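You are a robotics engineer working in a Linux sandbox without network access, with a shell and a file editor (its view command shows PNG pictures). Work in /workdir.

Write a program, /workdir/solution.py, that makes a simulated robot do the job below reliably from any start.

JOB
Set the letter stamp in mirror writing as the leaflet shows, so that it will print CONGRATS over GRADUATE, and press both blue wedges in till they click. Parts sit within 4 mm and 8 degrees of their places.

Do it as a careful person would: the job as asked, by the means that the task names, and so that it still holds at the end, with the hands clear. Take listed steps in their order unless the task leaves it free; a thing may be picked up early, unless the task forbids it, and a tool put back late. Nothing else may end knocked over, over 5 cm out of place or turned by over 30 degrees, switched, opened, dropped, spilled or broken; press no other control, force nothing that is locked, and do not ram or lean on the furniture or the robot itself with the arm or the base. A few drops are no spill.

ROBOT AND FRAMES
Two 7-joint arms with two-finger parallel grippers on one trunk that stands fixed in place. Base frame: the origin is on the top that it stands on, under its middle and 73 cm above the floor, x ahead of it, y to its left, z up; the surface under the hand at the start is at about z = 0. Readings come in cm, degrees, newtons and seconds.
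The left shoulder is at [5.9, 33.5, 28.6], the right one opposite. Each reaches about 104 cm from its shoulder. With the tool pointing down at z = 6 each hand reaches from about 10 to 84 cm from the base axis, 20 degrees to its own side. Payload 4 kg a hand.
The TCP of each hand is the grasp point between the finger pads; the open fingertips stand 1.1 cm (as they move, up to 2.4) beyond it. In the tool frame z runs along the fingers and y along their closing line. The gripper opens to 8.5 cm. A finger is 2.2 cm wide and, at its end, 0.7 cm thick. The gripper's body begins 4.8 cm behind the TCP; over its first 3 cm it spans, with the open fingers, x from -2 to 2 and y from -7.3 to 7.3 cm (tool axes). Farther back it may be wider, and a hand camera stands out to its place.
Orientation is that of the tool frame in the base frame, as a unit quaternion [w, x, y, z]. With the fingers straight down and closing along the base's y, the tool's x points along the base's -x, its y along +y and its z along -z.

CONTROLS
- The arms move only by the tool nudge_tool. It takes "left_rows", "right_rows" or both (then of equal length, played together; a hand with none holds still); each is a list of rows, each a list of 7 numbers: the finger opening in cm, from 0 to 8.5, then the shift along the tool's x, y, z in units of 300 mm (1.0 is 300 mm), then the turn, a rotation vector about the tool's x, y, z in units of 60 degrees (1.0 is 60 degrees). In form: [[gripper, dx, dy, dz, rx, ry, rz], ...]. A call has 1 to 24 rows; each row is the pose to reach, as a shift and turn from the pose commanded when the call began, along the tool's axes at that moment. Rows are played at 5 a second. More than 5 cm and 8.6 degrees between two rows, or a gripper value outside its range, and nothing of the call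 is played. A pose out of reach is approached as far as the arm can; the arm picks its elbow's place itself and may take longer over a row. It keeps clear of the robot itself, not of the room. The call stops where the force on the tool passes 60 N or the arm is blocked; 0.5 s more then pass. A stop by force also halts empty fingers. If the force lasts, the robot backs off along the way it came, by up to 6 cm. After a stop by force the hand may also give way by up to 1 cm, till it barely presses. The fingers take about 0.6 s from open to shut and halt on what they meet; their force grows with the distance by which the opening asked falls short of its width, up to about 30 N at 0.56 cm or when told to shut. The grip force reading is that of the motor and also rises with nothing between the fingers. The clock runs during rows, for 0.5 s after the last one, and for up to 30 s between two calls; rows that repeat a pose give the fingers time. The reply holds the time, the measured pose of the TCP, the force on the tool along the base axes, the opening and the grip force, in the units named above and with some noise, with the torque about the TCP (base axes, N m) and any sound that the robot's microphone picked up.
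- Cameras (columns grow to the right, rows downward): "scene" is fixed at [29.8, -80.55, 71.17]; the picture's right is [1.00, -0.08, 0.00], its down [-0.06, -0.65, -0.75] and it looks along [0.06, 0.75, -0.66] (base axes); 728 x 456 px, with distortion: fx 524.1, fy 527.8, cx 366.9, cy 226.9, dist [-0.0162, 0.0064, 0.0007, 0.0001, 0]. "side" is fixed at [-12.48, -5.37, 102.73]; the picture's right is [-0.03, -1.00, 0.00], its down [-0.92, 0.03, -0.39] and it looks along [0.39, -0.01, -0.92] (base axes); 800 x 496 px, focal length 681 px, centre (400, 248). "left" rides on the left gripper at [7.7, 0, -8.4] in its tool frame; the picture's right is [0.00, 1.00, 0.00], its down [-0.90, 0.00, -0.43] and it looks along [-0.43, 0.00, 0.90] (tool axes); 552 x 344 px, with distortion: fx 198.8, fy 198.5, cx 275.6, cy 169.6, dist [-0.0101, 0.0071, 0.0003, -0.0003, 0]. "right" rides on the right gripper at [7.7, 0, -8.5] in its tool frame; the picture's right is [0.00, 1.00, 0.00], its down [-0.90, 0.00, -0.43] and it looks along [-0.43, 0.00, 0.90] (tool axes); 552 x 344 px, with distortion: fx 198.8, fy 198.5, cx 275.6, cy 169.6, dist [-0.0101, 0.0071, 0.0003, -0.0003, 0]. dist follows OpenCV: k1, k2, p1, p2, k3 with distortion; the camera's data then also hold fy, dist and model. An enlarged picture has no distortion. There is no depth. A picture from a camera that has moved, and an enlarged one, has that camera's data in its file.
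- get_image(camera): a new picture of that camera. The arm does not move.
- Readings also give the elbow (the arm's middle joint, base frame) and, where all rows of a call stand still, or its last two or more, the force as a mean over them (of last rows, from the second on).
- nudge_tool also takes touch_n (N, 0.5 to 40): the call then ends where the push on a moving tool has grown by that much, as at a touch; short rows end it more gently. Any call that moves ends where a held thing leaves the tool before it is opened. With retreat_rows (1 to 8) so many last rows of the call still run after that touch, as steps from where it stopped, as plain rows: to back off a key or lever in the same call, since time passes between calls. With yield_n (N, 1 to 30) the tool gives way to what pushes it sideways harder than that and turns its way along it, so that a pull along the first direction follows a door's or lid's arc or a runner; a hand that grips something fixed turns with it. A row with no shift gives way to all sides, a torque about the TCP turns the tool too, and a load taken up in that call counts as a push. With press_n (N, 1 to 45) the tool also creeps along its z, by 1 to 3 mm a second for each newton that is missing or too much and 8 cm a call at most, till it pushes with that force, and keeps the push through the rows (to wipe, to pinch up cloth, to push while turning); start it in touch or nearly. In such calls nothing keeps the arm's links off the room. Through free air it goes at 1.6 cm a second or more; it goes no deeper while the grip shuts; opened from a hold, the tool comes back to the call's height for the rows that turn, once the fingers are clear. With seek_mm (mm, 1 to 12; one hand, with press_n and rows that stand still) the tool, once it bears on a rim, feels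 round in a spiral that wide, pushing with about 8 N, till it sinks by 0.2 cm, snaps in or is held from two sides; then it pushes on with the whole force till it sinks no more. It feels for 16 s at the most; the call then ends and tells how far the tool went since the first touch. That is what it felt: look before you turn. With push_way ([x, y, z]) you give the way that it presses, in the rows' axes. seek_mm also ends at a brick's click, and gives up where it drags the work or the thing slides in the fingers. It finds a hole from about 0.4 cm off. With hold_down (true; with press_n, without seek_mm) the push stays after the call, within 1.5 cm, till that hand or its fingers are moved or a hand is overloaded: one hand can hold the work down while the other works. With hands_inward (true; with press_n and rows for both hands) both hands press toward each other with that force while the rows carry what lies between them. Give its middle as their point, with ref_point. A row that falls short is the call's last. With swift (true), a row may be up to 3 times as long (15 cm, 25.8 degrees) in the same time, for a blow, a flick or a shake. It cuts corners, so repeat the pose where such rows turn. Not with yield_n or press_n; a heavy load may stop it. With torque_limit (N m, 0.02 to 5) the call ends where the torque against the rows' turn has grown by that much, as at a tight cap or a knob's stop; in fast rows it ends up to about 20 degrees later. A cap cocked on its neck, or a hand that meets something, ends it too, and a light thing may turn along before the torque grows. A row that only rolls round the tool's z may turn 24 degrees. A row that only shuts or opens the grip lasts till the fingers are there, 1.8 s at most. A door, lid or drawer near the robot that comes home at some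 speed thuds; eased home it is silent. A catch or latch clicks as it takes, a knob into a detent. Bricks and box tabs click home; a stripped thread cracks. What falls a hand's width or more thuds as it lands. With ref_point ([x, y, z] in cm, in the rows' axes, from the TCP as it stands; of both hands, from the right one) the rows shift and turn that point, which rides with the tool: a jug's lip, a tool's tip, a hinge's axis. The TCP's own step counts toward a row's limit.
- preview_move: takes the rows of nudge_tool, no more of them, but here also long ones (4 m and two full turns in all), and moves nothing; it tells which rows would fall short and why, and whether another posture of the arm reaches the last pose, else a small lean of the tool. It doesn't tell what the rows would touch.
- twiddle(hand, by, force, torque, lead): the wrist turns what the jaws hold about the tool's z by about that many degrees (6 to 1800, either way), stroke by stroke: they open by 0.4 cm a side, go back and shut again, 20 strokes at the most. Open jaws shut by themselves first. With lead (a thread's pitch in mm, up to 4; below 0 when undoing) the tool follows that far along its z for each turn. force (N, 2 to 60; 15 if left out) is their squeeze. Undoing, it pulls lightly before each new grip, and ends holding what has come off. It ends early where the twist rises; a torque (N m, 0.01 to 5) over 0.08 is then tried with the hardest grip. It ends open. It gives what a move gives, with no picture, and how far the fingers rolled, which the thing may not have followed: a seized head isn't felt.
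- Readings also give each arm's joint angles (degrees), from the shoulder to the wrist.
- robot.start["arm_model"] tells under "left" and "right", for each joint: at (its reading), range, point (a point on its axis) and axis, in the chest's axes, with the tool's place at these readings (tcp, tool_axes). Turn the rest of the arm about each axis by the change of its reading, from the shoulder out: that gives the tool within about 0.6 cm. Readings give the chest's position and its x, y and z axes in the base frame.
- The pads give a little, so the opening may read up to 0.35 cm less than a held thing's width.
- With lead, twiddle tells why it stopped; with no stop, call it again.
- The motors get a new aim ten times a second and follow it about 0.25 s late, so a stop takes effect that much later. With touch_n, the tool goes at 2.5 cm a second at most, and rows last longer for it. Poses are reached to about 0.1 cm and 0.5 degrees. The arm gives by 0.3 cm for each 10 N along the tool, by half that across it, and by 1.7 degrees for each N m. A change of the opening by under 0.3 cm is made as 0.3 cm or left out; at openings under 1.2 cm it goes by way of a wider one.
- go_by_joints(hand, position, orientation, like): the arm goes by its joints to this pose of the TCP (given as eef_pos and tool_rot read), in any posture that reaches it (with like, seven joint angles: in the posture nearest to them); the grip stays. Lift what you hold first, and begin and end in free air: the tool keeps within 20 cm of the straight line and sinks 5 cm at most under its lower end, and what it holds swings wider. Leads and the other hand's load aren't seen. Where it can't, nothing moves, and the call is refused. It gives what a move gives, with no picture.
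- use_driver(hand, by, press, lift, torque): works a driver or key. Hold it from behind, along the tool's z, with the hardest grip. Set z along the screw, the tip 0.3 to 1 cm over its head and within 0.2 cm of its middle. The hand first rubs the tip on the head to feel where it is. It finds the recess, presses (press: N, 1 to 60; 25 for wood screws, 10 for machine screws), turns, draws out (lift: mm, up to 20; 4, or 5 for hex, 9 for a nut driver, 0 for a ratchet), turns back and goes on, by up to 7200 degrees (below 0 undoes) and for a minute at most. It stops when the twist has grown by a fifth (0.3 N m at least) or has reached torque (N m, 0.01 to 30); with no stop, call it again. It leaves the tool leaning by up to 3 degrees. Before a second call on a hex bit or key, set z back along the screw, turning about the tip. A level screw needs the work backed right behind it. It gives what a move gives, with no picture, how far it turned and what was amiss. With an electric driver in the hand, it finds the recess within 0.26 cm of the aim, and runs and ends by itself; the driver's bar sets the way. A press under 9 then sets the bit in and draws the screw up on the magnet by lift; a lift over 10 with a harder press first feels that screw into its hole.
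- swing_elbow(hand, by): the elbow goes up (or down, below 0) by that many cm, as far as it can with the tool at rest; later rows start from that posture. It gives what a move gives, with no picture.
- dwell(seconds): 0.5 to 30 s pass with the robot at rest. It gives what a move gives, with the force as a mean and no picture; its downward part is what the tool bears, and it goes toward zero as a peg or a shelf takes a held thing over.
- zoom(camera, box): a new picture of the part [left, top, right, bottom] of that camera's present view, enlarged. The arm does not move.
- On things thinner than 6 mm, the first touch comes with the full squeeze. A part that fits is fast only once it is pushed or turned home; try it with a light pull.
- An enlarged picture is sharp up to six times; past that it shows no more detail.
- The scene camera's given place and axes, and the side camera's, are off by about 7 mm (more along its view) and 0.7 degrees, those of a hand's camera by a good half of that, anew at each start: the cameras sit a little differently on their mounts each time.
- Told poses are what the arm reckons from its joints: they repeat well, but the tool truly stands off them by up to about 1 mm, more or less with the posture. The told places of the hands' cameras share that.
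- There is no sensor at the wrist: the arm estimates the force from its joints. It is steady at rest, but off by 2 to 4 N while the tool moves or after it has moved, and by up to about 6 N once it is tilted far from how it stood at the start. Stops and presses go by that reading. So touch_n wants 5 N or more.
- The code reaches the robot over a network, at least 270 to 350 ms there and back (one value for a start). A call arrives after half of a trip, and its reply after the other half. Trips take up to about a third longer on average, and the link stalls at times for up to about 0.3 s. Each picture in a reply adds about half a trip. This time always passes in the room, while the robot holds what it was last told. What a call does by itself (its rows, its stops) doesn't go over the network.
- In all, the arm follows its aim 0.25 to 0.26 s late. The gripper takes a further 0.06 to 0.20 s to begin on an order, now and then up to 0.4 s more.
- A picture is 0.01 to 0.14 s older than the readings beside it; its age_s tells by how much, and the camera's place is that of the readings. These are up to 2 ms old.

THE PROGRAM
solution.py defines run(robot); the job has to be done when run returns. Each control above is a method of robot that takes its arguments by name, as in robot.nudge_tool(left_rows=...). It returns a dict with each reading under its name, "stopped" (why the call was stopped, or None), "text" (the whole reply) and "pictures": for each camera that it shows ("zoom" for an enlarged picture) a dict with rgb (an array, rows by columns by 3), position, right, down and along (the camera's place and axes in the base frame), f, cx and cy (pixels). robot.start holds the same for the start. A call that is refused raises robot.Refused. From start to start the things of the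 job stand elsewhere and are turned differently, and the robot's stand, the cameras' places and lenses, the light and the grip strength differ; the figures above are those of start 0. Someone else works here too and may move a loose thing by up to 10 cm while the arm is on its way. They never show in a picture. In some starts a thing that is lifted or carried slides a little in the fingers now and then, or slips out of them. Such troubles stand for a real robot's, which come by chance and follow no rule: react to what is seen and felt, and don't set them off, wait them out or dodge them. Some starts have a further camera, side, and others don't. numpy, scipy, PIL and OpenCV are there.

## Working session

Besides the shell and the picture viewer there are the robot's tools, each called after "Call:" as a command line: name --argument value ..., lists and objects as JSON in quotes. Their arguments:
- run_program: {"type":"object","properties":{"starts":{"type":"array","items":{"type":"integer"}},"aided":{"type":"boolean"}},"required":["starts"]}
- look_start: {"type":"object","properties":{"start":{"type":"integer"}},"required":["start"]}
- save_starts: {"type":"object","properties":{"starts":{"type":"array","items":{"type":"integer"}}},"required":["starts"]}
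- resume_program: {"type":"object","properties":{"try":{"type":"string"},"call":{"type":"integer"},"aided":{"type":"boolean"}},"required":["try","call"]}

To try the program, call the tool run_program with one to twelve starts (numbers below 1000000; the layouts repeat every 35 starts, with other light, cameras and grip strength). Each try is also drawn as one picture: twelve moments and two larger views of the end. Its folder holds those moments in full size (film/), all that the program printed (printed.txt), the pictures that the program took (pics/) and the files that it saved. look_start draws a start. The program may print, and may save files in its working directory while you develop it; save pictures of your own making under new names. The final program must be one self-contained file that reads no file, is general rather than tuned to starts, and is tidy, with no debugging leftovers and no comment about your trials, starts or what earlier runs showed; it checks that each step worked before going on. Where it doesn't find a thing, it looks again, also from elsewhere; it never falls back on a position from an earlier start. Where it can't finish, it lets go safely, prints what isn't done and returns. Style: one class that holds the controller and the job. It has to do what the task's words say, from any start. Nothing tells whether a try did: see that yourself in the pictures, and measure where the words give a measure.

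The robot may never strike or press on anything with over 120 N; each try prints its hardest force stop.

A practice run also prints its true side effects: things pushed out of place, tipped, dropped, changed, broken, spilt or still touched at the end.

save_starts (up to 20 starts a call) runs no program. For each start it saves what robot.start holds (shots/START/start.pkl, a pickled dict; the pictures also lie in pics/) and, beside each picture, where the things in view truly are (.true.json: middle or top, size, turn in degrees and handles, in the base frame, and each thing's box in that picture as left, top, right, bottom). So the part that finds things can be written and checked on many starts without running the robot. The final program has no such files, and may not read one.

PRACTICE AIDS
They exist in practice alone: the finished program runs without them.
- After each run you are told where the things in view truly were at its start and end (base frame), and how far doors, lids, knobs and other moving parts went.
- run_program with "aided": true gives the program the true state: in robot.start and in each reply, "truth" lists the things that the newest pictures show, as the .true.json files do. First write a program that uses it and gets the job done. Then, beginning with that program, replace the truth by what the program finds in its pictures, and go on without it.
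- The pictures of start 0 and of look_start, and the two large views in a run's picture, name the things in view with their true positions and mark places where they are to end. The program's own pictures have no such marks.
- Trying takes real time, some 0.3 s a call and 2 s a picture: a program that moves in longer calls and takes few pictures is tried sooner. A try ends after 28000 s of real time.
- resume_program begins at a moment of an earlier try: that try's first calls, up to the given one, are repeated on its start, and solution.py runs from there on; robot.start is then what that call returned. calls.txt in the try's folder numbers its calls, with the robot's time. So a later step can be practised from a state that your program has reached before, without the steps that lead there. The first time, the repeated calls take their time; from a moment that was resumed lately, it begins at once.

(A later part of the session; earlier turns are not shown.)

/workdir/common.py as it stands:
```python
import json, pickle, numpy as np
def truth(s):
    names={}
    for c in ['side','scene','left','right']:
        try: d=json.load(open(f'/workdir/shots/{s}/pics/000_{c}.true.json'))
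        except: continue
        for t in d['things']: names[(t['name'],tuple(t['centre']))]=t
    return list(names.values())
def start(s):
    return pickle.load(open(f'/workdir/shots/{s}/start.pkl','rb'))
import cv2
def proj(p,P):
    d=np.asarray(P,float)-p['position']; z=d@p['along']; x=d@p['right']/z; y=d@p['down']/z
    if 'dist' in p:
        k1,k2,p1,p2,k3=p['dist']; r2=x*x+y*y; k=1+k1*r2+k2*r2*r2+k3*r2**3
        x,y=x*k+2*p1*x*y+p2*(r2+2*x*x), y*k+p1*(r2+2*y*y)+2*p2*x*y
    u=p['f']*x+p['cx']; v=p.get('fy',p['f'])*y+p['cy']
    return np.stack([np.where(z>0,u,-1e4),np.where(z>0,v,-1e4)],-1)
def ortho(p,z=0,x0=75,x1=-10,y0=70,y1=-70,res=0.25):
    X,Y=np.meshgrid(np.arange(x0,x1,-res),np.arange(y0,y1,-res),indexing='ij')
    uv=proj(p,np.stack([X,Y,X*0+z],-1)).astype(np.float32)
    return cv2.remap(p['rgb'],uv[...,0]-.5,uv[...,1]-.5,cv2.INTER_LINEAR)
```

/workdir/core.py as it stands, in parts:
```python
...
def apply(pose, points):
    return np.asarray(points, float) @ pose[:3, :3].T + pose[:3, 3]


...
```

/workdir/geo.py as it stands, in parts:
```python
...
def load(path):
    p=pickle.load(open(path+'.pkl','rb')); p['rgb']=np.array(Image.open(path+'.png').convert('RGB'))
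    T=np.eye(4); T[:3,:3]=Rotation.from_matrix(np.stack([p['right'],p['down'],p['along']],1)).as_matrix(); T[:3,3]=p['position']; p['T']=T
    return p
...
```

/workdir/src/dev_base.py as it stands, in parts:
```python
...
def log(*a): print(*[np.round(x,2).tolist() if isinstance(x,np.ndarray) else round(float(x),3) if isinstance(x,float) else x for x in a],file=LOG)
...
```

View /workdir/v/a.png

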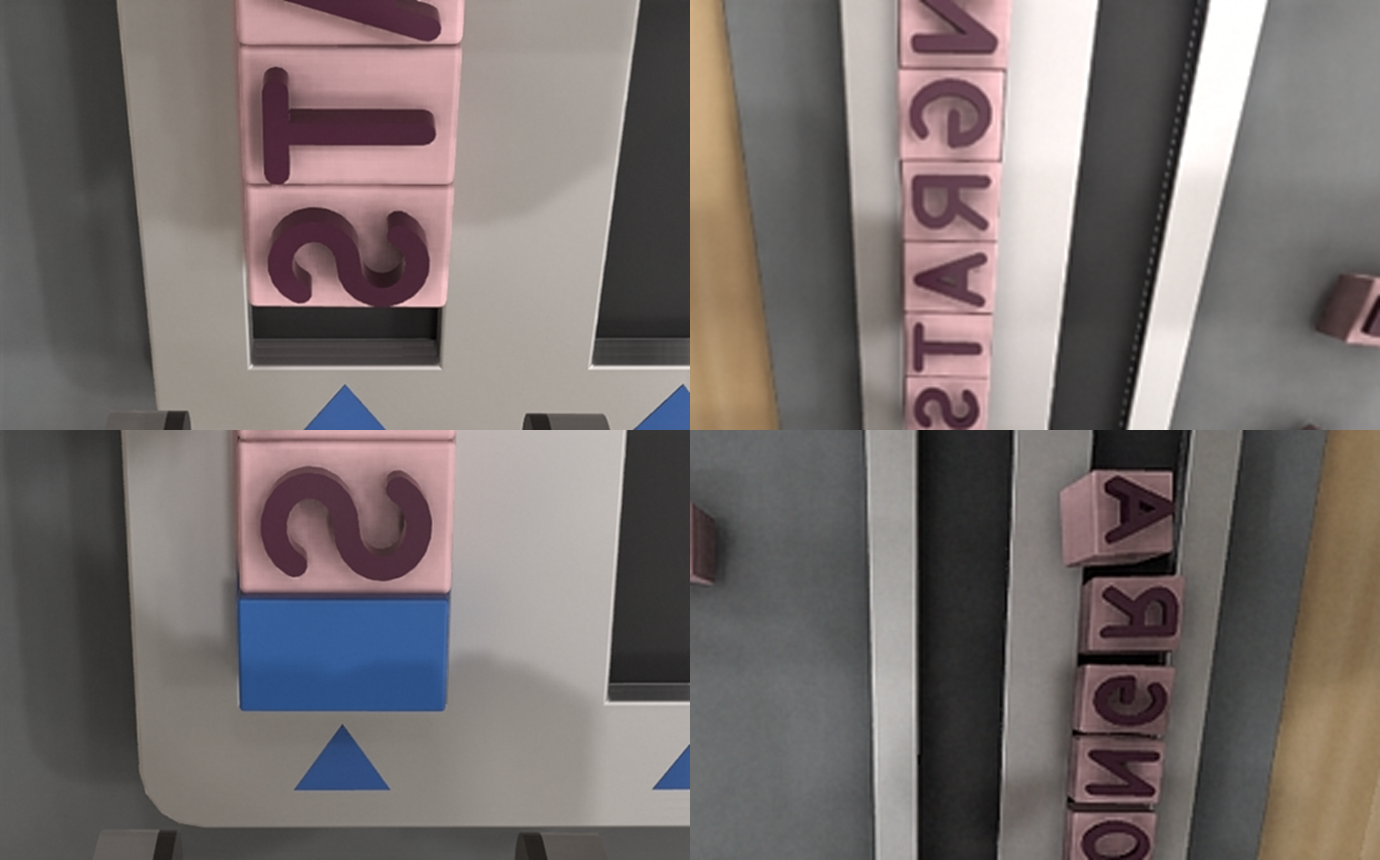

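```bash
cd /workdir && cat > t.py <<'E'
from off import *
import re
for st in (2,4,6,7):
    d=f'runs/014_start{st}'; H=None; out=[]
    for l in open(d+'/log.txt'):
        if l.startswith('view'): H=pickle.load(open(d+'/v%03d.pkl'%int(l.split()[1]),'rb'))['holder']
        if 'press_n' in l:
            p=eval(re.search(r'at (\[.*?\])',l)[1]); q=apply(inv(H),p); out.append('%s:%.2f,%.2f,%.2f%s'%(re.search(r"press_n': (\d+)",l)[1],q[0]+7.22,q[1],q[2]-2.48,'*' if 'snap' in l else ''))
    print(st,' '.join(out))
E
python3 t.py; grep -n 'TROUBLE\|STOCK\|INFEAS\|PREVIEW\|SURVEY\|RELAY' runs/014_start6/log.txt runs/014_start2/log.txt runs/014_start7/log.txt | cut -c1-220; grep -B8 'TROUBLE the fingers' runs/014_start6/log.txt | cut -c1-250
```

```text
2 12:-0.23,2.29,0.72* 12:-0.48,-2.25,0.78*
4 12:-0.39,2.30,0.50 20:-0.38,2.30,0.49 28:-0.36,2.32,0.48 36:-0.34,2.34,0.47 44:-0.32,2.38,0.45 12:-0.19,2.23,0.50* 12:-0.46,-2.27,0.48*
6 12:-0.43,2.26,0.61 20:-0.46,2.22,0.52* 12:-0.46,-2.10,0.63*
7 12:-0.43,2.27,0.76* 12:-0.27,-2.31,0.81 20:-0.39,-2.29,0.62 28:-0.37,-2.30,0.61 36:-0.36,-2.30,0.61 44:-0.34,-2.31,0.60 12:-0.32,-2.29,0.62*
runs/014_start6/log.txt:115:SURVEY AAACDEGGNORRSTTUww 0.824
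runs/014_start6/log.txt:140:PREVIEW left hand would fall short: row 12, 13 (row 12: joint 6, 7 at its end (1 is at the shoulder); short by 0.3 cm and 81.0 degrees; another posture of the arm reaches the last pose)
runs/014_start6/log.txt:141:INFEASIBLE left 0.046 [-0.3, 0.0, 2.53, 0.0, -0.0, 180.0]
runs/014_start6/log.txt:142:PREVIEW left hand would fall short: row 12, 13 (row 12: joint 6, 7 at its end (1 is at the shoulder); short by 0.3 cm and 83.0 degrees; another posture of the arm reaches the last pose)
runs/014_start6/log.txt:143:INFEASIBLE left 0.44 [-0.3, 0.0, 2.53, 0.0, -0.0, 0.0]
runs/014_start6/log.txt:144:PREVIEW left hand would fall short: row 12, 13 (row 12: joint 6, 7 at its end (1 is at the shoulder); short by 0.3 cm and 81.0 degrees; another posture of the arm reaches the last pose)
runs/014_start6/log.txt:145:INFEASIBLE left 0.446 [-0.3, 0.0, 2.53, 0.0, -0.0, 180.0]
runs/014_start6/log.txt:146:PREVIEW left hand would fall short: row 12, 13 (row 12: joint 6, 7 at its end (1 is at the shoulder); short by 0.3 cm and 83.0 degrees; another posture of the arm reaches the last pose)
runs/014_start6/log.txt:147:INFEASIBLE left 0.84 [-0.3, 0.0, 2.53, 0.0, -0.0, 0.0]
runs/014_start6/log.txt:148:PREVIEW left hand would fall short: row 13, 14 (row 13: joint 6, 7 at its end (1 is at the shoulder); short by 0.4 cm and 81.0 degrees; another posture of the arm reaches the last pose)
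runs/014_start6/log.txt:149:INFEASIBLE left 0.96 [-0.3, 0.0, 2.53, 0.0, -0.0, 180.0]
runs/014_start6/log.txt:150:PREVIEW left hand would fall short: row 13, 14 (row 13: joint 6, 7 at its end (1 is at the shoulder); short by 0.3 cm and 68.0 degrees; another posture of the arm reaches the last pose)
runs/014_start6/log.txt:151:INFEASIBLE left 1.328 [0.08, 0.0, 2.65, 0.0, 12.0, 0.0]
runs/014_start6/log.txt:175:PREVIEW left hand would fall short: row 13, 14 (row 13: joint 6, 7 at its end (1 is at the shoulder); short by 1.7 cm and 73.0 degrees; another posture of the arm reaches the last pose)
runs/014_start6/log.txt:176:INFEASIBLE left 0.08 [-0.3, 0.0, 2.53, 0.0, -0.0, 180.0]
runs/014_start6/log.txt:177:PREVIEW left hand would fall short: row 10, 11 (row 10: joint 6, 7 at its end (1 is at the shoulder); short by 0.1 cm and 30.0 degrees; another posture of the arm reaches the last pose)
runs/014_start6/log.txt:178:INFEASIBLE left 0.165 [-0.3, 0.0, 2.53, 0.0, -0.0, 180.0]
runs/014_start6/log.txt:179:PREVIEW left hand would fall short: row 13, 14 (row 13: joint 6, 7 at its end (1 is at the shoulder); short by 1.7 cm and 73.0 degrees; another posture of the arm reaches the last pose)
runs/014_start6/log.txt:180:INFEASIBLE left 0.48 [-0.3, 0.0, 2.53, 0.0, -0.0, 180.0]
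runs/014_start6/log.txt:181:PREVIEW left hand would fall short: row 10, 11 (row 10: joint 6, 7 at its end (1 is at the shoulder); short by 0.1 cm and 30.0 degrees; another posture of the arm reaches the last pose)
runs/014_start6/log.txt:182:INFEASIBLE left 0.512 [-0.3, 0.0, 2.53, 0.0, -0.0, 0.0]
runs/014_start6/log.txt:183:PREVIEW left hand would fall short: row 10, 11 (row 10: joint 6, 7 at its end (1 is at the shoulder); short by 0.1 cm and 30.0 degrees; another posture of the arm reaches the last pose)
runs/014_start6/log.txt:184:INFEASIBLE left 0.565 [-0.3, 0.0, 2.53, 0.0, -0.0, 180.0]
runs/014_start6/log.txt:185:PREVIEW left hand would fall short: row 10, 11, 12 (row 10: joint 6, 7 at its end (1 is at the shoulder); short by 0.2 cm and 36.0 degrees; another posture of the arm reaches the last pose)
runs/014_start6/log.txt:186:INFEASIBLE left 0.666 [-0.92, 0.0, 2.65, -18.82, 0.0, 179.01]
runs/014_start6/log.txt:187:PREVIEW left hand would fall short: row 10, 11 (row 10: joint 6, 7 at its end (1 is at the shoulder); short by 0.8 cm and 67.0 degrees; another posture of the arm reaches the last pose)
runs/014_start6/log.txt:188:INFEASIBLE left 0.898 [-0.92, 0.0, 2.65, -18.82, 0.0, 179.01]
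runs/014_start6/log.txt:189:PREVIEW left hand would fall short: row 10, 11 (row 10: joint 6, 7 at its end (1 is at the shoulder); short by 0.1 cm and 30.0 degrees; another posture of the arm reaches the last pose)
runs/014_start6/log.txt:190:INFEASIBLE left 0.912 [-0.3, 0.0, 2.53, 0.0, -0.0, 0.0]
runs/014_start6/log.txt:191:PREVIEW left hand would fall short: row 10, 11 (row 10: joint 6, 7 at its end (1 is at the shoulder); short by 0.1 cm and 30.0 degrees; another posture of the arm reaches the last pose)
runs/014_start6/log.txt:192:INFEASIBLE left 0.132 [0.0, -0.0, 2.33, 0.0, -0.0, 180.0]
runs/014_start6/log.txt:193:PREVIEW left hand would fall short: row 11, 12, 13 (row 11: joint 6, 7 at its end (1 is at the shoulder); short by 0.2 cm and 34.0 degrees; another posture of the arm reaches the last pose)
runs/014_start6/log.txt:194:INFEASIBLE left 0.508 [-0.45, 0.0, 2.47, -23.49, 0.0, 178.46]
runs/014_start6/log.txt:195:PREVIEW left hand would fall short: row 10, 11 (row 10: joint 6, 7 at its end (1 is at the shoulder); short by 0.1 cm and 30.0 degrees; another posture of the arm reaches the last pose)
runs/014_start6/log.txt:196:INFEASIBLE left 0.532 [0.0, -0.0, 2.33, 0.0, -0.0, 180.0]
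runs/014_start6/log.txt:197:PREVIEW left hand would fall short: row 6, 7, 8, 9, 10, 11 (row 6: joint 6, 7 at its end (1 is at the shoulder); short by 0.6 cm and 83.0 degrees; another posture of the arm reaches the last p
runs/014_start6/log.txt:198:INFEASIBLE left 0.548 [0.5, 0.0, 2.33, 0.0, -0.0, 0.0]
runs/014_start6/log.txt:199:PREVIEW left hand would fall short: row 10, 11 (row 10: joint 6, 7 at its end (1 is at the shoulder); short by 0.1 cm and 30.0 degrees; another posture of the arm reaches the last pose)
runs/014_start6/log.txt:200:INFEASIBLE left 0.632 [0.5, -0.0, 2.33, 0.0, -0.0, 180.0]
runs/014_start6/log.txt:201:PREVIEW left hand would fall short: row 10, 11 (row 10: joint 6, 7 at its end (1 is at the shoulder); short by 0.1 cm and 29.0 degrees; another posture of the arm reaches the last pose)
runs/014_start6/log.txt:202:INFEASIBLE left 0.633 [-0.5, 0.0, 2.33, 0.0, -0.0, 180.0]
runs/014_start6/log.txt:203:PLAN RELAY left N [30.43, 50.19, 0.81, -0.2, 2.83, 167.24] s0.85 v1.00 cost 0.706 grip [-0.0, 0.0, 2.33, 0.0, -0.0, 0.0] open 3.3 47.1s
runs/014_start6/log.txt:435:PLAN RELAY left R [43.4, -3.71, 0.78, 0.81, -0.07, 83.79] s0.94 v1.00 cost 0.414 grip [0.0, 0.45, 2.47, -11.77, 11.77, 89.44] open 2.7 7.4s
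runs/014_start6/log.txt:585:PLAN RELAY left T [15.23, 34.4, 0.72, 8.3, -14.23, -66.09] s0.82 v1.00 cost 1.686 grip [0.0, 1.35, 1.99, -42.89, -42.89, -82.39] open 2.7 11.7s
runs/014_start6/log.txt:600:TROUBLE no way was found to grip the letter T t 727.0
runs/014_start6/log.txt:603:STOCK {'T': 1}
runs/014_start6/log.txt:609:STOCKED {} ETw
runs/014_start6/log.txt:611:PREVIEW right hand would fall short: row 12, 13 (row 12: joint 7 at its end (1 is at the shoulder); short by 0.1 cm and 4.0 degrees; another posture of the arm reaches the last pose)
runs/014_start6/log.txt:612:INFEASIBLE right 0.464 [-0.3, 0.0, 2.53, 0.0, -0.0, 0.0]
runs/014_start6/log.txt:613:PREVIEW right hand would fall short: row 12, 13, 14, 15, 16, 17 (row 12: joint 1 at its end (1 is at the shoulder); short by 5.8 cm and 12.0 degrees; another posture of the arm reaches the las
runs/014_start6/log.txt:614:INFEASIBLE right 0.847 [-0.3, 0.0, 2.53, 0.0, -0.0, 180.0]
runs/014_start6/log.txt:615:PREVIEW right hand would fall short: row 12, 13 (row 12: joint 7 at its end (1 is at the shoulder); short by 0.1 cm and 4.0 degrees; another posture of the arm reaches the last pose)
runs/014_start6/log.txt:616:INFEASIBLE right 0.864 [-0.3, 0.0, 2.53, 0.0, -0.0, 0.0]
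runs/014_start6/log.txt:617:PREVIEW right hand would fall short: row 14 (row 14: joint 7 at its end (1 is at the shoulder); short by 2.6 cm and 1.0 degrees; another posture of the arm reaches the last pose)
runs/014_start6/log.txt:618:INFEASIBLE right 0.963 [-0.92, 0.0, 2.65, 0.0, -12.0, 0.0]
runs/014_start6/log.txt:619:PREVIEW right hand would fall short: row 11, 12, 13, 14, 15, 16 (row 11: joint 1 at its end (1 is at the shoulder); short by 4.1 cm and 2.0 degrees; another posture of the arm reaches the last
runs/014_start6/log.txt:620:INFEASIBLE right 0.964 [0.08, 0.0, 2.65, 0.0, 12.0, 0.0]
runs/014_start6/log.txt:621:PREVIEW right hand would fall short: row 12, 13, 14, 15, 16, 17 (row 12: joint 1 at its end (1 is at the shoulder); short by 5.8 cm and 12.0 degrees; another posture of the arm reaches the las
runs/014_start6/log.txt:622:INFEASIBLE right 1.247 [-0.3, 0.0, 2.53, 0.0, -0.0, 180.0]
runs/014_start6/log.txt:623:PREVIEW right hand would fall short: row 12, 13, 14, 15, 16, 17 (row 12: joint 1 at its end (1 is at the shoulder); short by 5.8 cm and 11.0 degrees; another posture of the arm reaches the las
runs/014_start6/log.txt:624:INFEASIBLE right 1.341 [0.08, -0.0, 2.65, 18.82, -0.0, 179.01]
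runs/014_start6/log.txt:625:PREVIEW right hand would fall short: row 4, 5 (row 4: joint 7 at its end (1 is at the shoulder); short by 0.8 cm and 14.0 degrees; another posture of the arm reaches the last pose)
runs/014_start6/log.txt:626:INFEASIBLE right 1.356 [-0.92, 0.0, 2.65, -18.82, 0.0, 179.01]
runs/014_start6/log.txt:627:PLAN RELAY right T [22.08, 17.97, 0.94, -0.08, -0.38, -135.51] s0.88 v1.00 cost 0.028 grip [-0.0, 0.0, 2.33, 0.0, -0.0, 0.0] open 3.3 22.0s
runs/014_start6/log.txt:665:PREVIEW right hand would fall short: row 12, 13, 14, 15, 16, 17 (row 12: joint 6, 7 at its end (1 is at the shoulder); short by 0.2 cm and 74.0 degrees; another posture of the arm reaches the 
runs/014_start6/log.txt:666:INFEASIBLE right 0.159 [-0.3, 0.0, 2.53, 0.0, -0.0, 180.0]
runs/014_start6/log.txt:696:TROUBLE the fingers met something on their way to a wedge t 842.2
runs/014_start6/log.txt:699:STOCK {'wedge': 1}
runs/014_start6/log.txt:705:STOCKED {} w
runs/014_start2/log.txt:115:SURVEY AAACDEGGNORRSTTUww 0.823
runs/014_start2/log.txt:118:PREVIEW right hand would fall short: row 13, 14 (row 13: joint 7 at its end (1 is at the shoulder); short by 1.2 cm and 35.0 degrees; another posture of the arm reaches the last pose)
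runs/014_start2/log.txt:119:INFEASIBLE right 1.909 [0.44, -0.0, 2.65, 37.42, -0.0, 176.07]
runs/014_start2/log.txt:120:PREVIEW right hand would fall short: row 13, 14 (row 13: joint 7 at its end (1 is at the shoulder); short by 1.2 cm and 35.0 degrees; another posture of the arm reaches the last pose)
runs/014_start2/log.txt:121:INFEASIBLE right 2.309 [0.44, -0.0, 2.65, 37.42, -0.0, 176.07]
runs/014_start2/log.txt:553:PREVIEW right hand would fall short: row 14, 15 (row 14: joint 7 at its end (1 is at the shoulder); short by 0.1 cm and 17.0 degrees; another posture of the arm reaches the last pose)
runs/014_start2/log.txt:554:INFEASIBLE right 0.122 [-0.3, 0.0, 2.53, 0.0, -0.0, 180.0]
runs/014_start2/log.txt:555:PREVIEW right hand would fall short: row 14, 15 (row 14: joint 7 at its end (1 is at the shoulder); short by 0.1 cm and 17.0 degrees; another posture of the arm reaches the last pose)
runs/014_start2/log.txt:556:INFEASIBLE right 0.522 [-0.3, 0.0, 2.53, 0.0, -0.0, 180.0]
runs/014_start2/log.txt:557:PREVIEW right hand would fall short: row 16, 17 (row 16: joint 7 at its end (1 is at the shoulder); short by 0.1 cm and 15.0 degrees; another posture of the arm reaches the last pose)
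runs/014_start2/log.txt:558:INFEASIBLE right 0.622 [0.08, -0.0, 2.65, 18.82, -0.0, 179.01]
runs/014_start2/log.txt:559:PREVIEW right hand would fall short: row 17, 18 (row 17: joint 7 at its end (1 is at the shoulder); short by 0.1 cm and 19.0 degrees; another posture of the arm reaches the last pose)
runs/014_start2/log.txt:560:INFEASIBLE right 0.623 [-0.92, 0.0, 2.65, -18.82, 0.0, 179.01]
runs/014_start2/log.txt:561:PREVIEW right hand would fall short: row 16, 17 (row 16: joint 7 at its end (1 is at the shoulder); short by 0.1 cm and 15.0 degrees; another posture of the arm reaches the last pose)
runs/014_start2/log.txt:562:INFEASIBLE right 1.022 [0.08, -0.0, 2.65, 18.82, -0.0, 179.01]
runs/014_start2/log.txt:563:PREVIEW right hand would fall short: row 17, 18 (row 17: joint 7 at its end (1 is at the shoulder); short by 0.1 cm and 19.0 degrees; another posture of the arm reaches the last pose)
runs/014_start2/log.txt:564:INFEASIBLE right 1.023 [-0.92, 0.0, 2.65, -18.82, 0.0, 179.01]
runs/014_start2/log.txt:565:PREVIEW right hand would fall short: row 19, 20 (row 19: joint 6, 7 at its end (1 is at the shoulder); short by 0.2 cm and 26.0 degrees; another posture of the arm reaches the last pose)
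runs/014_start2/log.txt:566:INFEASIBLE right 1.123 [-1.52, 0.0, 2.65, -37.42, 0.0, 176.07]
runs/014_start2/log.txt:568:PREVIEW left hand would fall short: row 1 (row 1: joint 4 at its end (1 is at the shoulder); short by 18.3 cm and 42.0 degrees; another posture of the arm reaches the last pose)
runs/014_start2/log.txt:569:INFEASIBLE left 1.276 [-0.92, 0.0, 2.65, 0.0, -12.0, 0.0]
runs/014_start2/log.txt:571:PLAN RELAY right T [20.72, 19.47, 0.74, 0.04, 0.37, 76.79] s0.94 v1.00 cost 0.302 grip [0.0, -0.0, 2.33, 0.0, -0.0, 180.0] open 3.3 28.5s
runs/014_start2/log.txt:609:PREVIEW right hand would fall short: row 12, 13, 14 (row 12: joint 6, 7 at its end (1 is at the shoulder); short by 0.1 cm and 27.0 degrees; another posture of the arm reaches the last pose)
runs/014_start2/log.txt:610:INFEASIBLE right 0.163 [-0.3, 0.0, 2.53, 0.0, -0.0, 0.0]
runs/014_start2/log.txt:634:PLAN RELAY right wedge [14.93, 31.37, 0.7, -10.19, -10.78, 105.61] s0.97 v1.00 cost 1.406 grip [-1.35, 0.0, 1.99, -83.11, 0.0, 159.66] open 3.3 4.2s
runs/014_start2/log.txt:649:PREVIEW right hand would fall short: row 2 (row 2: the arm would meet the other arm; short by 0.7 cm and 4.0 degrees; another posture of the arm reaches the last pose)
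runs/014_start2/log.txt:650:INFEASIBLE right 0.122 [-0.5, 0.0, 2.53, 0.0, -0.0, 0.0]
runs/014_start2/log.txt:651:PREVIEW right hand would fall short: row 4, 5, 6, 7, 11, 12, 13, 14, 15, 16 (row 4: the arm would meet the other arm; short by 0.1 cm and 4.0 degrees; another posture of the arm reaches the la
runs/014_start2/log.txt:652:INFEASIBLE right 0.171 [-0.5, 0.0, 2.53, 0.0, -0.0, 0.0]
runs/014_start2/log.txt:653:PREVIEW right hand would fall short: row 2, 3, 4, 5, 6, 7, 8 (row 2: the arm would meet the other arm; short by 0.4 cm and 4.0 degrees; another posture of the arm reaches the last pose)
runs/014_start2/log.txt:654:INFEASIBLE right 0.189 [-0.5, 0.0, 2.53, 0.0, -0.0, 180.0]
runs/014_start2/log.txt:655:PREVIEW right hand would fall short: row 4, 5, 6, 7, 11, 12, 13, 14, 15, 16 (row 4: the arm would meet the other arm; short by 0.2 cm and 6.0 degrees; another posture of the arm reaches the la
runs/014_start2/log.txt:656:INFEASIBLE right 0.238 [-0.5, 0.0, 2.53, 0.0, -0.0, 180.0]
runs/014_start2/log.txt:657:PREVIEW right hand would fall short: row 2 (row 2: the arm would meet the other arm; short by 0.7 cm and 4.0 degrees; another posture of the arm reaches the last pose)
runs/014_start2/log.txt:658:INFEASIBLE right 0.522 [-0.5, 0.0, 2.53, 0.0, -0.0, 0.0]
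runs/014_start2/log.txt:659:PREVIEW right hand would fall short: row 4, 5, 6, 7, 11, 12, 13, 14, 15, 16 (row 4: the arm would meet the other arm; short by 0.1 cm and 4.0 degrees; another posture of the arm reaches the la
runs/014_start2/log.txt:660:INFEASIBLE right 0.571 [-0.5, 0.0, 2.53, 0.0, -0.0, 0.0]
runs/014_start2/log.txt:661:PREVIEW right hand would fall short: row 2, 3, 4, 5, 6, 7, 8 (row 2: the arm would meet the other arm; short by 0.4 cm and 4.0 degrees; another posture of the arm reaches the last pose)
runs/014_start2/log.txt:662:INFEASIBLE right 0.589 [-0.5, 0.0, 2.53, 0.0, -0.0, 180.0]
runs/014_start2/log.txt:663:PREVIEW right hand would fall short: row 2, 3, 4, 5, 6, 7, 8, 9 (row 2: the arm would meet the other arm; short by 0.8 cm and 6.0 degrees; another posture of the arm reaches the last pose)
runs/014_start2/log.txt:664:INFEASIBLE right 0.621 [-1.12, 0.0, 2.65, 0.0, -12.0, 0.0]
runs/014_start2/log.txt:665:PREVIEW right hand would fall short: row 3, 4, 5 (row 3: the arm would meet the other arm; short by 0.8 cm and 13.0 degrees; another posture of the arm reaches the last pose)
runs/014_start2/log.txt:666:INFEASIBLE right 0.024 [0.0, 0.0, 2.33, -0.0, -0.0, -90.0]
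runs/014_start2/log.txt:667:PREVIEW right hand would fall short: row 2, 3, 4, 5, 6, 7, 8 (row 2: the arm would meet the other arm; short by 0.5 cm and 4.0 degrees; another posture of the arm reaches the last pose)
runs/014_start2/log.txt:668:INFEASIBLE right 0.066 [0.0, -0.0, 2.33, 0.0, -0.0, 180.0]
runs/014_start2/log.txt:669:PREVIEW right hand would fall short: row 4, 5, 6, 7, 11, 12, 13, 14, 15, 16 (row 4: the arm would meet the other arm; short by 0.2 cm and 6.0 degrees; another posture of the arm reaches the la
runs/014_start2/log.txt:670:INFEASIBLE right 0.114 [-0.0, 0.0, 2.33, 0.0, -0.0, 0.0]
runs/014_start2/log.txt:671:PLAN RELAY right wedge [30.74, 21.07, 1.06, 0.29, -6.08, 0.0] s1.00 v1.00 cost 0.4 grip [-0.0, -0.45, 2.47, 11.77, 11.77, -89.44] open 2.3 27.3s
runs/014_start7/log.txt:117:SURVEY AAACDEGGNORRSTTUww 0.869
runs/014_start7/log.txt:333:PLAN RELAY right G [46.16, -19.51, 0.53, -0.66, 0.78, -105.69] s0.93 v1.00 cost 0.41 grip [-0.0, -0.45, 2.47, 11.77, 11.77, -89.44] open 2.7 7.6s
runs/014_start7/log.txt:445:PREVIEW right hand would fall short: row 12, 13, 14, 15, 16, 17 (row 12: joint 1 at its end (1 is at the shoulder); short by 7.4 cm and 5.0 degrees; another posture of the arm reaches the last
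runs/014_start7/log.txt:446:INFEASIBLE right 0.356 [-0.3, 0.0, 2.53, 0.0, -0.0, 180.0]
runs/014_start7/log.txt:447:PREVIEW right hand would fall short: row 12, 13, 14, 15, 16, 17 (row 12: joint 1 at its end (1 is at the shoulder); short by 7.4 cm and 5.0 degrees; another posture of the arm reaches the last
runs/014_start7/log.txt:448:INFEASIBLE right 0.756 [-0.3, 0.0, 2.53, 0.0, -0.0, 180.0]
runs/014_start7/log.txt:495:PREVIEW right hand would fall short: row 12, 13 (row 12: joint 6, 7 at its end (1 is at the shoulder); short by 0.1 cm and 18.0 degrees; another posture of the arm reaches the last pose)
runs/014_start7/log.txt:496:INFEASIBLE right 0.225 [-0.3, 0.0, 2.53, 0.0, -0.0, 0.0]
runs/014_start7/log.txt:498:PREVIEW left hand would fall short: row 1 (row 1: joint 4 at its end (1 is at the shoulder); short by 37.6 cm and 8.0 degrees; another posture of the arm reaches the last pose)
runs/014_start7/log.txt:499:INFEASIBLE left 0.498 [-0.3, 0.0, 2.53, 0.0, -0.0, 0.0]
runs/014_start7/log.txt:501:PREVIEW right hand would fall short: row 1, 2, 3, 4, 5 (row 1: joint 4 at its end (1 is at the shoulder); short by 33.1 cm and 12.0 degrees; another posture of the arm reaches the last pose)
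runs/014_start7/log.txt:502:INFEASIBLE right 0.625 [-0.3, 0.0, 2.53, 0.0, -0.0, 0.0]
runs/014_start7/log.txt:503:PREVIEW right hand would fall short: row 18 (row 18: the arm would meet the robot's body; short by 1.4 cm and 1.0 degrees; another posture of the arm reaches the last pose)
runs/014_start7/log.txt:504:INFEASIBLE right 0.723 [-0.92, 0.0, 2.65, 0.0, -12.0, 0.0]
runs/014_start7/log.txt:506:PREVIEW left hand would fall short: row 1 (row 1: joint 4 at its end (1 is at the shoulder); short by 37.6 cm and 8.0 degrees; another posture of the arm reaches the last pose)
runs/014_start7/log.txt:507:INFEASIBLE left 0.898 [-0.3, 0.0, 2.53, 0.0, -0.0, 0.0]
DONE E 34.864
FILL 1 wedge t 825.1
play right 32 True t 834.2 at [22.04, -57.93, 25.17] err [0.04, -0.07, -0.17, 0.0, 0.0, 0.02] F [2.2, -0.5, -0.1] w 3.0 None  head pan, tilt: [34.3, 68.8] [13.0, 2.0, 74.0, 117.0, -3.0, 63.0, 66.0]
PLAN direct left wedge [18.99, 42.21, 0.94, -12.56, 11.89, 102.94] s0.99 v1.00 cost 1.32 grip [-1.12, 0.0, 2.65, -18.82, 0.0, 179.01] open 3.3 8.2s
play left 13 True t 839.3 at [18.2, 46.21, 7.7] err [-0.02, 0.0, 0.0, 0.01, 0.2, -0.28] F [-0.5, 1.8, 1.5] w 3.33 None  head pan, tilt: [34.3, 68.8] [-59.0, 29.0, 15.0, 136.0, -28.0, 45.0, 175.0]
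view 133 left f 1033.6
identify wedge [19.09, 42.2, 1.11, -2.05, 1.35, 102.09] s1.00 v1.00
play left 2 False t 842.2 at [18.57, 44.49, 6.18] err [-0.5, 0.01, -0.67, -0.2, 3.22, -0.36] F [-0.3, 1.0, 2.0] w 3.33 None {'touch_n': 10} head pan, tilt: [34.3, 68.8]
TROUBLE the fingers met something on their way to a wedge t 842.2
```

```bash
cd /workdir && cat > t.py <<'E'
from off import *
from common import start
import re
m=start(0)['arm_model']
for h in m:
    print(h,{k:np.round(v,2).tolist() for k,v in m[h].items()})
print([ (s,np.round(start(s)['chest position'],1).tolist()) for s in (0,2,4,6,7)])
print(list(start(6).keys()))
E
python3 t.py; sed -n '136,141p;172,176p' runs/014_start6/log.txt | cut -c1-330; grep -h 'PLAN' runs/014_start6/log.txt | head -3 | cut -c1-200
```

```text
view 48 left f 1190.8
is_set True C [-0.05, -0.01, 0.01, 0.48, -0.32, -0.23] 0.895
DONE C 45.446
FILL 0 O t 162.9
PREVIEW left hand would fall short: row 12, 13 (row 12: joint 6, 7 at its end (1 is at the shoulder); short by 0.3 cm and 81.0 degrees; another posture of the arm reaches the last pose)
INFEASIBLE left 0.046 [-0.3, 0.0, 2.53, 0.0, -0.0, 180.0]
is_set True O [-0.03, 0.03, 0.01, 0.11, -0.41, -0.52] 0.826
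DONE O 39.727
FILL 0 N t 188.9
PREVIEW left hand would fall short: row 13, 14 (row 13: joint 6, 7 at its end (1 is at the shoulder); short by 1.7 cm and 73.0 degrees; another posture of the arm reaches the last pose)
INFEASIBLE left 0.08 [-0.3, 0.0, 2.53, 0.0, -0.0, 180.0]
PLAN direct left C [29.28, 43.62, 0.65, -0.42, -0.97, -136.81] s0.88 v1.00 cost 0.814 grip [-0.3, 0.0, 2.53, 0.0, -0.0, 0.0] open 3.3 1.1s
PLAN direct left O [37.56, 36.84, 0.75, -0.91, 0.18, 21.04] s0.90 v1.00 cost 1.345 grip [-0.3, 0.0, 2.53, 0.0, -0.0, 0.0] open 3.3 7.5s
PLAN RELAY left N [30.43, 50.19, 0.81, -0.2, 2.83, 167.24] s0.85 v1.00 cost 0.706 grip [-0.0, 0.0, 2.33, 0.0, -0.0, 0.0] open 3.3 47.1sTraceback (most recent call last):
  File "/workdir/t.py", line 6, in <module>
    print(h,{k:np.round(v,2).tolist() for k,v in m[h].items()})
               ~~~~~~~~^^^^^
    return _wrapfunc(a, 'round', decimals=decimals, out=out)
    return _wrapit(obj, method, *args, **kwds)
    result = getattr(arr, method)(*args, **kwds)
numpy._core._exceptions._UFuncOutputCastingError: Cannot cast ufunc 'multiply' output from dtype('float64') to dtype('bool') with casting rule 'same_kind'
```

```bash
cd /workdir && cat > t.py <<'E'
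from off import *
from common import start
m=start(0)['arm_model']
for h in m: print(h,m[h])
print([ (s,np.round(start(s)['chest position'],1).tolist()) for s in (0,2,4,6,7)])
print([k for k in start(6).keys() if not k.startswith(('left','right'))])
E
python3 t.py; grep -h '^play' runs/014_start6/log.txt | sed -n '26,75p' | grep '\]$' | sed 's/err.*\] \[/[/; s/\.0//g' | cut -c1-120
```

```text
left {'at': [-15.65, 33.32, -52.63, 86.0, 27.02, 74.04, 140.17], 'range': [[-175.0, 175.0], [-126.0, 126.0], [-175.0, 175.0], [2.0, 145.0], [-175.0, 175.0], [-117.0, 117.0], [-175.0, 175.0]], 'point': [[6.0, 33.0, -12.83], [5.86, 33.52, 0.0], [16.81, 37.25, 17.58], [27.64, 39.88, 35.44], [42.71, 26.54, 30.0], [50.52, 19.99, 27.09], [50.52, 19.98, 10.35]], 'axis': [[0.0, 0.0, -1.0], [-0.2697, 0.9629, 0.0], [0.529, 0.1481, 0.8356], [0.4758, 0.7636, -0.4365], [0.7379, -0.6166, -0.2744], [0.6413, 0.7673, 0.0003], [0.0006, -0.0001, -1.0]], 'slides': [False, False, False, False, False, False, False], 'tcp': [50.53, 19.98, -3.86], 'tool_axes': [[-1.0, 0.001, -0.0006], [0.001, 1.0, -0.0001], [0.0006, -0.0001, -1.0]]}
right {'at': [-1.04, 20.11, -40.03, 82.61, 12.89, 81.83, 140.9], 'range': [[-175.0, 175.0], [-126.0, 126.0], [-175.0, 175.0], [2.0, 145.0], [-175.0, 175.0], [-117.0, 117.0], [-175.0, 175.0]], 'point': [[6.0, -33.0, -12.83], [5.99, -33.54, 0.0], [13.21, -34.31, 19.76], [20.07, -33.94, 39.65], [35.71, -20.44, 36.87], [43.85, -13.82, 35.39], [43.86, -13.78, 18.64]], 'axis': [[0.0, 0.0, 1.0], [0.0181, 0.9998, 0.0], [-0.3438, 0.0062, -0.939], [-0.59, 0.7765, 0.2212], [-0.7687, -0.6241, 0.1403], [-0.6302, 0.7764, 0.0004], [-0.0012, -0.0015, 1.0]], 'slides': [False, False, False, False, False, False, False], 'tcp': [43.87, -13.76, 4.44], 'tool_axes': [[-1.0, 0.0005, -0.0012], [0.0005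, 1.0, 0.0015], [0.0012, 0.0015, -1.0]]}
[(0, [0.0, -0.0, 28.6]), (2, [-0.0, 0.0, 28.6]), (4, [0.0, -0.0, 28.6]), (6, [0.0, 0.0, 28.6]), (7, [0.0, 0.0, 28.6])]
['stopped', 'text', 'clock', 'chest position', 'chest axes', 'head pan, tilt', 'pictures', 'arm_model']
play left 5 True t 110 at [28.41, 19.44, 25.46] [119, 24, 115, 121, -23, 71, -60]
play left 9 True t 113.9 at [38.63, 11.17, 25.36] [79, 22, 63, 101, -21, 70, -7]
play left 11 True t 119.1 at [32.97, 67, 284] [80, 14, 44, 100, -10, 71, 57]
play left 5 True t 126.3 at [33, 239, 27.94] [68, -3, 48, 114, 2, 68, 68]
play left 4 True t 131.8 at [33, 39.97, 281] err [03, 0, -01, 08, 08, 08] F [0.4, 0, 0.7] w 8.53 None  head pan, tilt: [
play left 17 True t 137.6 at [29.45, 43.88, 7.73] [23, 34, 69, 140, -54, 41, 45]
play left 2 True t 140.3 at [29.56, 43.47, 5.66] err [-04, 02, -01, -0.1, -05, 08] F [0.4, 1.1, 1.8] w 3.27 None {'touch
play left 4 True t 142.1 at [29.61, 43.47, 3.67] err [01, 06, -02, -0.1, -05, 08] F [0.9, 0.2, 2.4] w 3.27 None {'touch_
play left 2 True t 144.6 at [29.55, 43.55, 3.66] err [02, -04, -01, -04, 0.1, 08] F [1.1, 0.1, 2.2] w 2.4 None  head pan
play left 2 True t 145.8 at [29.53, 43.49, 7.12] err [-03, -01, 01, -04, 0.1, 08] F [0.8, 0.5, 0.6] w 2.4 None  head pan
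play left 27 True t 153 at [45.16, 22.84, 7.18] [20, 34, 8, 111, -8, 38, 159]
play left 1 True t 155.8 at [44.92, 22.87, 63] err [03, 02, 07, 0.11, -0.25, 01] F [0.1, 1.2, 1.1] w 2.4 None  head pan,
play left 1 True t 157 at [44.86, 22.87, 5.21] err [06, 02, -01, 0.11, -0.25, 0.12] F [0.5, 0.9, 1.8] w 2.4 None  head p
play left 3 True t 158.5 at [44.88, 22.85, 4.54] err [03, -01, 01, 0.21, -0.12, 01] F [0.9, 0.4, 1.3] w 2.4 None  head p
play left 3 True t 159.9 at [45.25, 22.98, 4.36] err [03, 04, -0, 0.11, -0.25, 01] F [-0.5, 0.1, 1.1] w 2.4 None  head p
play left 2 True t 161.4 at [45.23, 22.97, 4.35] err [05, 04, 01, 0.11, -0.25, 01] F [-0.4, 0.2, 1.1] w 3 None  head pan
play left 3 True t 162.9 at [45.4, 22.97, 8.83] err [07, 02, 03, 0.11, -0.25, 01] F [-0.1, 0.7, -0.5] w 3 None  head pan
play left 4 True t 168.8 at [37.14, 36.83, 7.79] err [0.14, 03, -01, 0.25, -02, 0.18] F [0.4, -0.3, 0.9] w 3.33 None  he
play left 2 True t 171.5 at [37.27, 36.5, 5.57] err [-01, -02, 04, -0.25, 0.19, -05] F [0.6, 0.2, 0] w 3.33 None {'touch
play left 4 True t 173.2 at [37.29, 36.49, 3.6] err [-01, -04, 01, -0.12, 0.1, -05] F [-0.6, 1.6, 1.3] w 3.33 None {'tou
play left 2 True t 174.6 at [37.29, 36.5, 3.62] err [-01, -03, -01, -0.12, 0.1, -05] F [-0.6, 1.8, 1.4] w 2.4 None  head
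play left 2 True t 175.9 at [37.25, 36.53, 7.12] err [01, 01, 01, -0.12, 0.1, -05] F [-0.2, 1.1, -0.8] w 2.4 None  head 
play left 4 True t 178.3 at [43.53, 22.48, 7.1] err [-0, 01, 03, 0.22, -05, 03] F [-0.1, 0.6, 0.3] w 2.4 None  head pan,
play left 1 True t 181.8 at [43.19, 22.41, 6.13] err [-02, 01, -01, -02, -02, -07] F [-0.4, 0.6, -0.3] w 2.4 None  head 
play left 1 True t 182.9 at [436, 22.42, 5.18] err [07, 04, 04, -0.13, -03, -07] F [-0.1, 0.5, 0.3] w 2.4 None  head pan
play left 3 True t 184.4 at [43.13, 22.41, 4.51] err [-02, 01, 06, -02, -02, -07] F [-0.8, 1, 0] w 2.4 None  head pan, t
play left 3 True t 185.9 at [43.5, 22.54, 4.33] err [-01, 03, 05, -02, -02, -0.18] F [-0.9, 0.5, 0.2] w 2.4 None  head p
play left 2 True t 187.4 at [43.49, 22.54, 4.33] err [-0, 03, 05, -02, -02, -07] F [-0.9, 0.6, 0.2] w 3 None  head pan, 
play left 3 True t 188.9 at [43.66, 22.5, 8.88] err [04, -01, -0, -0, -0.13, -0.18] F [0.3, 0.3, -0.5] w 3 None  head pa
play left 25 True t 219.3 at [30.42, 50.4, 7.63] [-16, 25, 28, 132, -27, 30, 78]
play left 2 True t 222 at [30.51, 50, 5.51] err [02, 0.1, -04, -0.1, -0.18, 0.23] F [0.5, 0.5, 0.8] w 3.33 None {'touch_
play left 4 True t 223.8 at [30.57, 506, 3.49] err [08, 02, -02, -0.1, -0.18, 0.12] F [1.3, 1.1, 1.5] w 3.33 None {'touc
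play left 2 True t 226.2 at [30.5, 50.13, 3.51] err [-0, -04, -04, -0.1, -0.18, 0.12] F [1.3, 0.7, 1.1] w 2.4 None  head
play left 2 True t 227.5 at [30.5, 50.16, 6.93] err [-01, -07, -0, -0.1, -0.18, 0.23] F [0, -0.3, -0.4] w 2.4 None  head
play left 6 True t 229.6 at [315, 26.95, 6.95] [39, 24, 33, 140, -33, 23, 23]
play left 2 True t 231.3 at [314, 271, 4.59] err [-04, -01, 06, 0.23, -0.11, 0.23] F [0.7, -0.3, 1] w 2.4 None {'touch_n
play left 6 False t 233.3 at [31.1, 276, 3.51] err [02, -06, -0.66, 0.11, -0.11, 0.11] F [0.3, 0.1, 2.5] w 2.4 stopped i
play left 2 True t 235 at [31.1, 275, 3.51] err [0, 01, -0, 0, 0, 0.11] F [0.3, 0.2, 1.9] w 2.92 None  head pan, tilt: [
play left 3 True t 236.5 at [313, 274, 82] err [-08, 01, -01, -0.11, 0.11, 0.11] F [0.7, -0.8, -0.1] w 2.92 None  head p
play left 1 True t 239.9 at [30.7, 274, 8.19] err [-02, 02, -04, 03, -0.14, -0.2] F [1.1, -0.3, -0.4] w 3.33 None  head 
play left 2 True t 242.8 at [30.65, 27, 5.6] err [-05, 05, 04, 06, -0.11, -0.16] F [-0.2, 1.7, 2.4] w 3.33 None {'touch_
play left 5 True t 244.7 at [30.66, 277, 3.61] [29, 29, 21, 142, -45, 15, 34]
play left 2 True t 246.3 at [30.67, 277, 3.64] err [-02, -03, 0, 06, -0.11, -0.16] F [-0.3, 0.9, 1.1] w 2.4 None  head p
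play left 2 True t 247.6 at [30.68, 271, 7.16] err [-01, 03, -03, -0.28, 0, -0.16] F [-0.7, 0.1, 1.2] w 2.4 None  head p
play left 3 True t 249.2 at [41.76, 21.94, 7.1] err [01, 07, 01, -0.2, 02, -07] F [-0.3, 0.4, -0.3] w 2.4 None  head pan
play left 1 True t 252.1 at [41.44, 21.98, 6.24] err [05, -08, -05, -08, 0.13, -0.12] F [1.3, 0.4, 2.2] w 2.4 None  head
play left 1 True t 253.2 at [41.35, 21.96, 5.3] err [-01, -08, -01, -08, 0.13, -0.23] F [0.2, -0.3, 1.9] w 2.4 None  hea
play left 1 True t 254.3 at [41.44, 21.81, 5.33] err [03, 05, -05, -08, 0.13, -0.12] F [-0.3, 0.4, 1.7] w 2.4 None  head
play left 1 True t 255.3 at [41.36, 21.91, 5.31] err [0, -02, -05, -08, 0.13, -0.23] F [-0.3, -0.1, 1.5] w 2.4 None  hea
play left 3 True t 256.9 at [41.34, 21.94, 4.66] err [01, -04, -05, -08, 0.13, -0.23] F [-0.8, -0.3, 1.5] w 2.4 None  he
```

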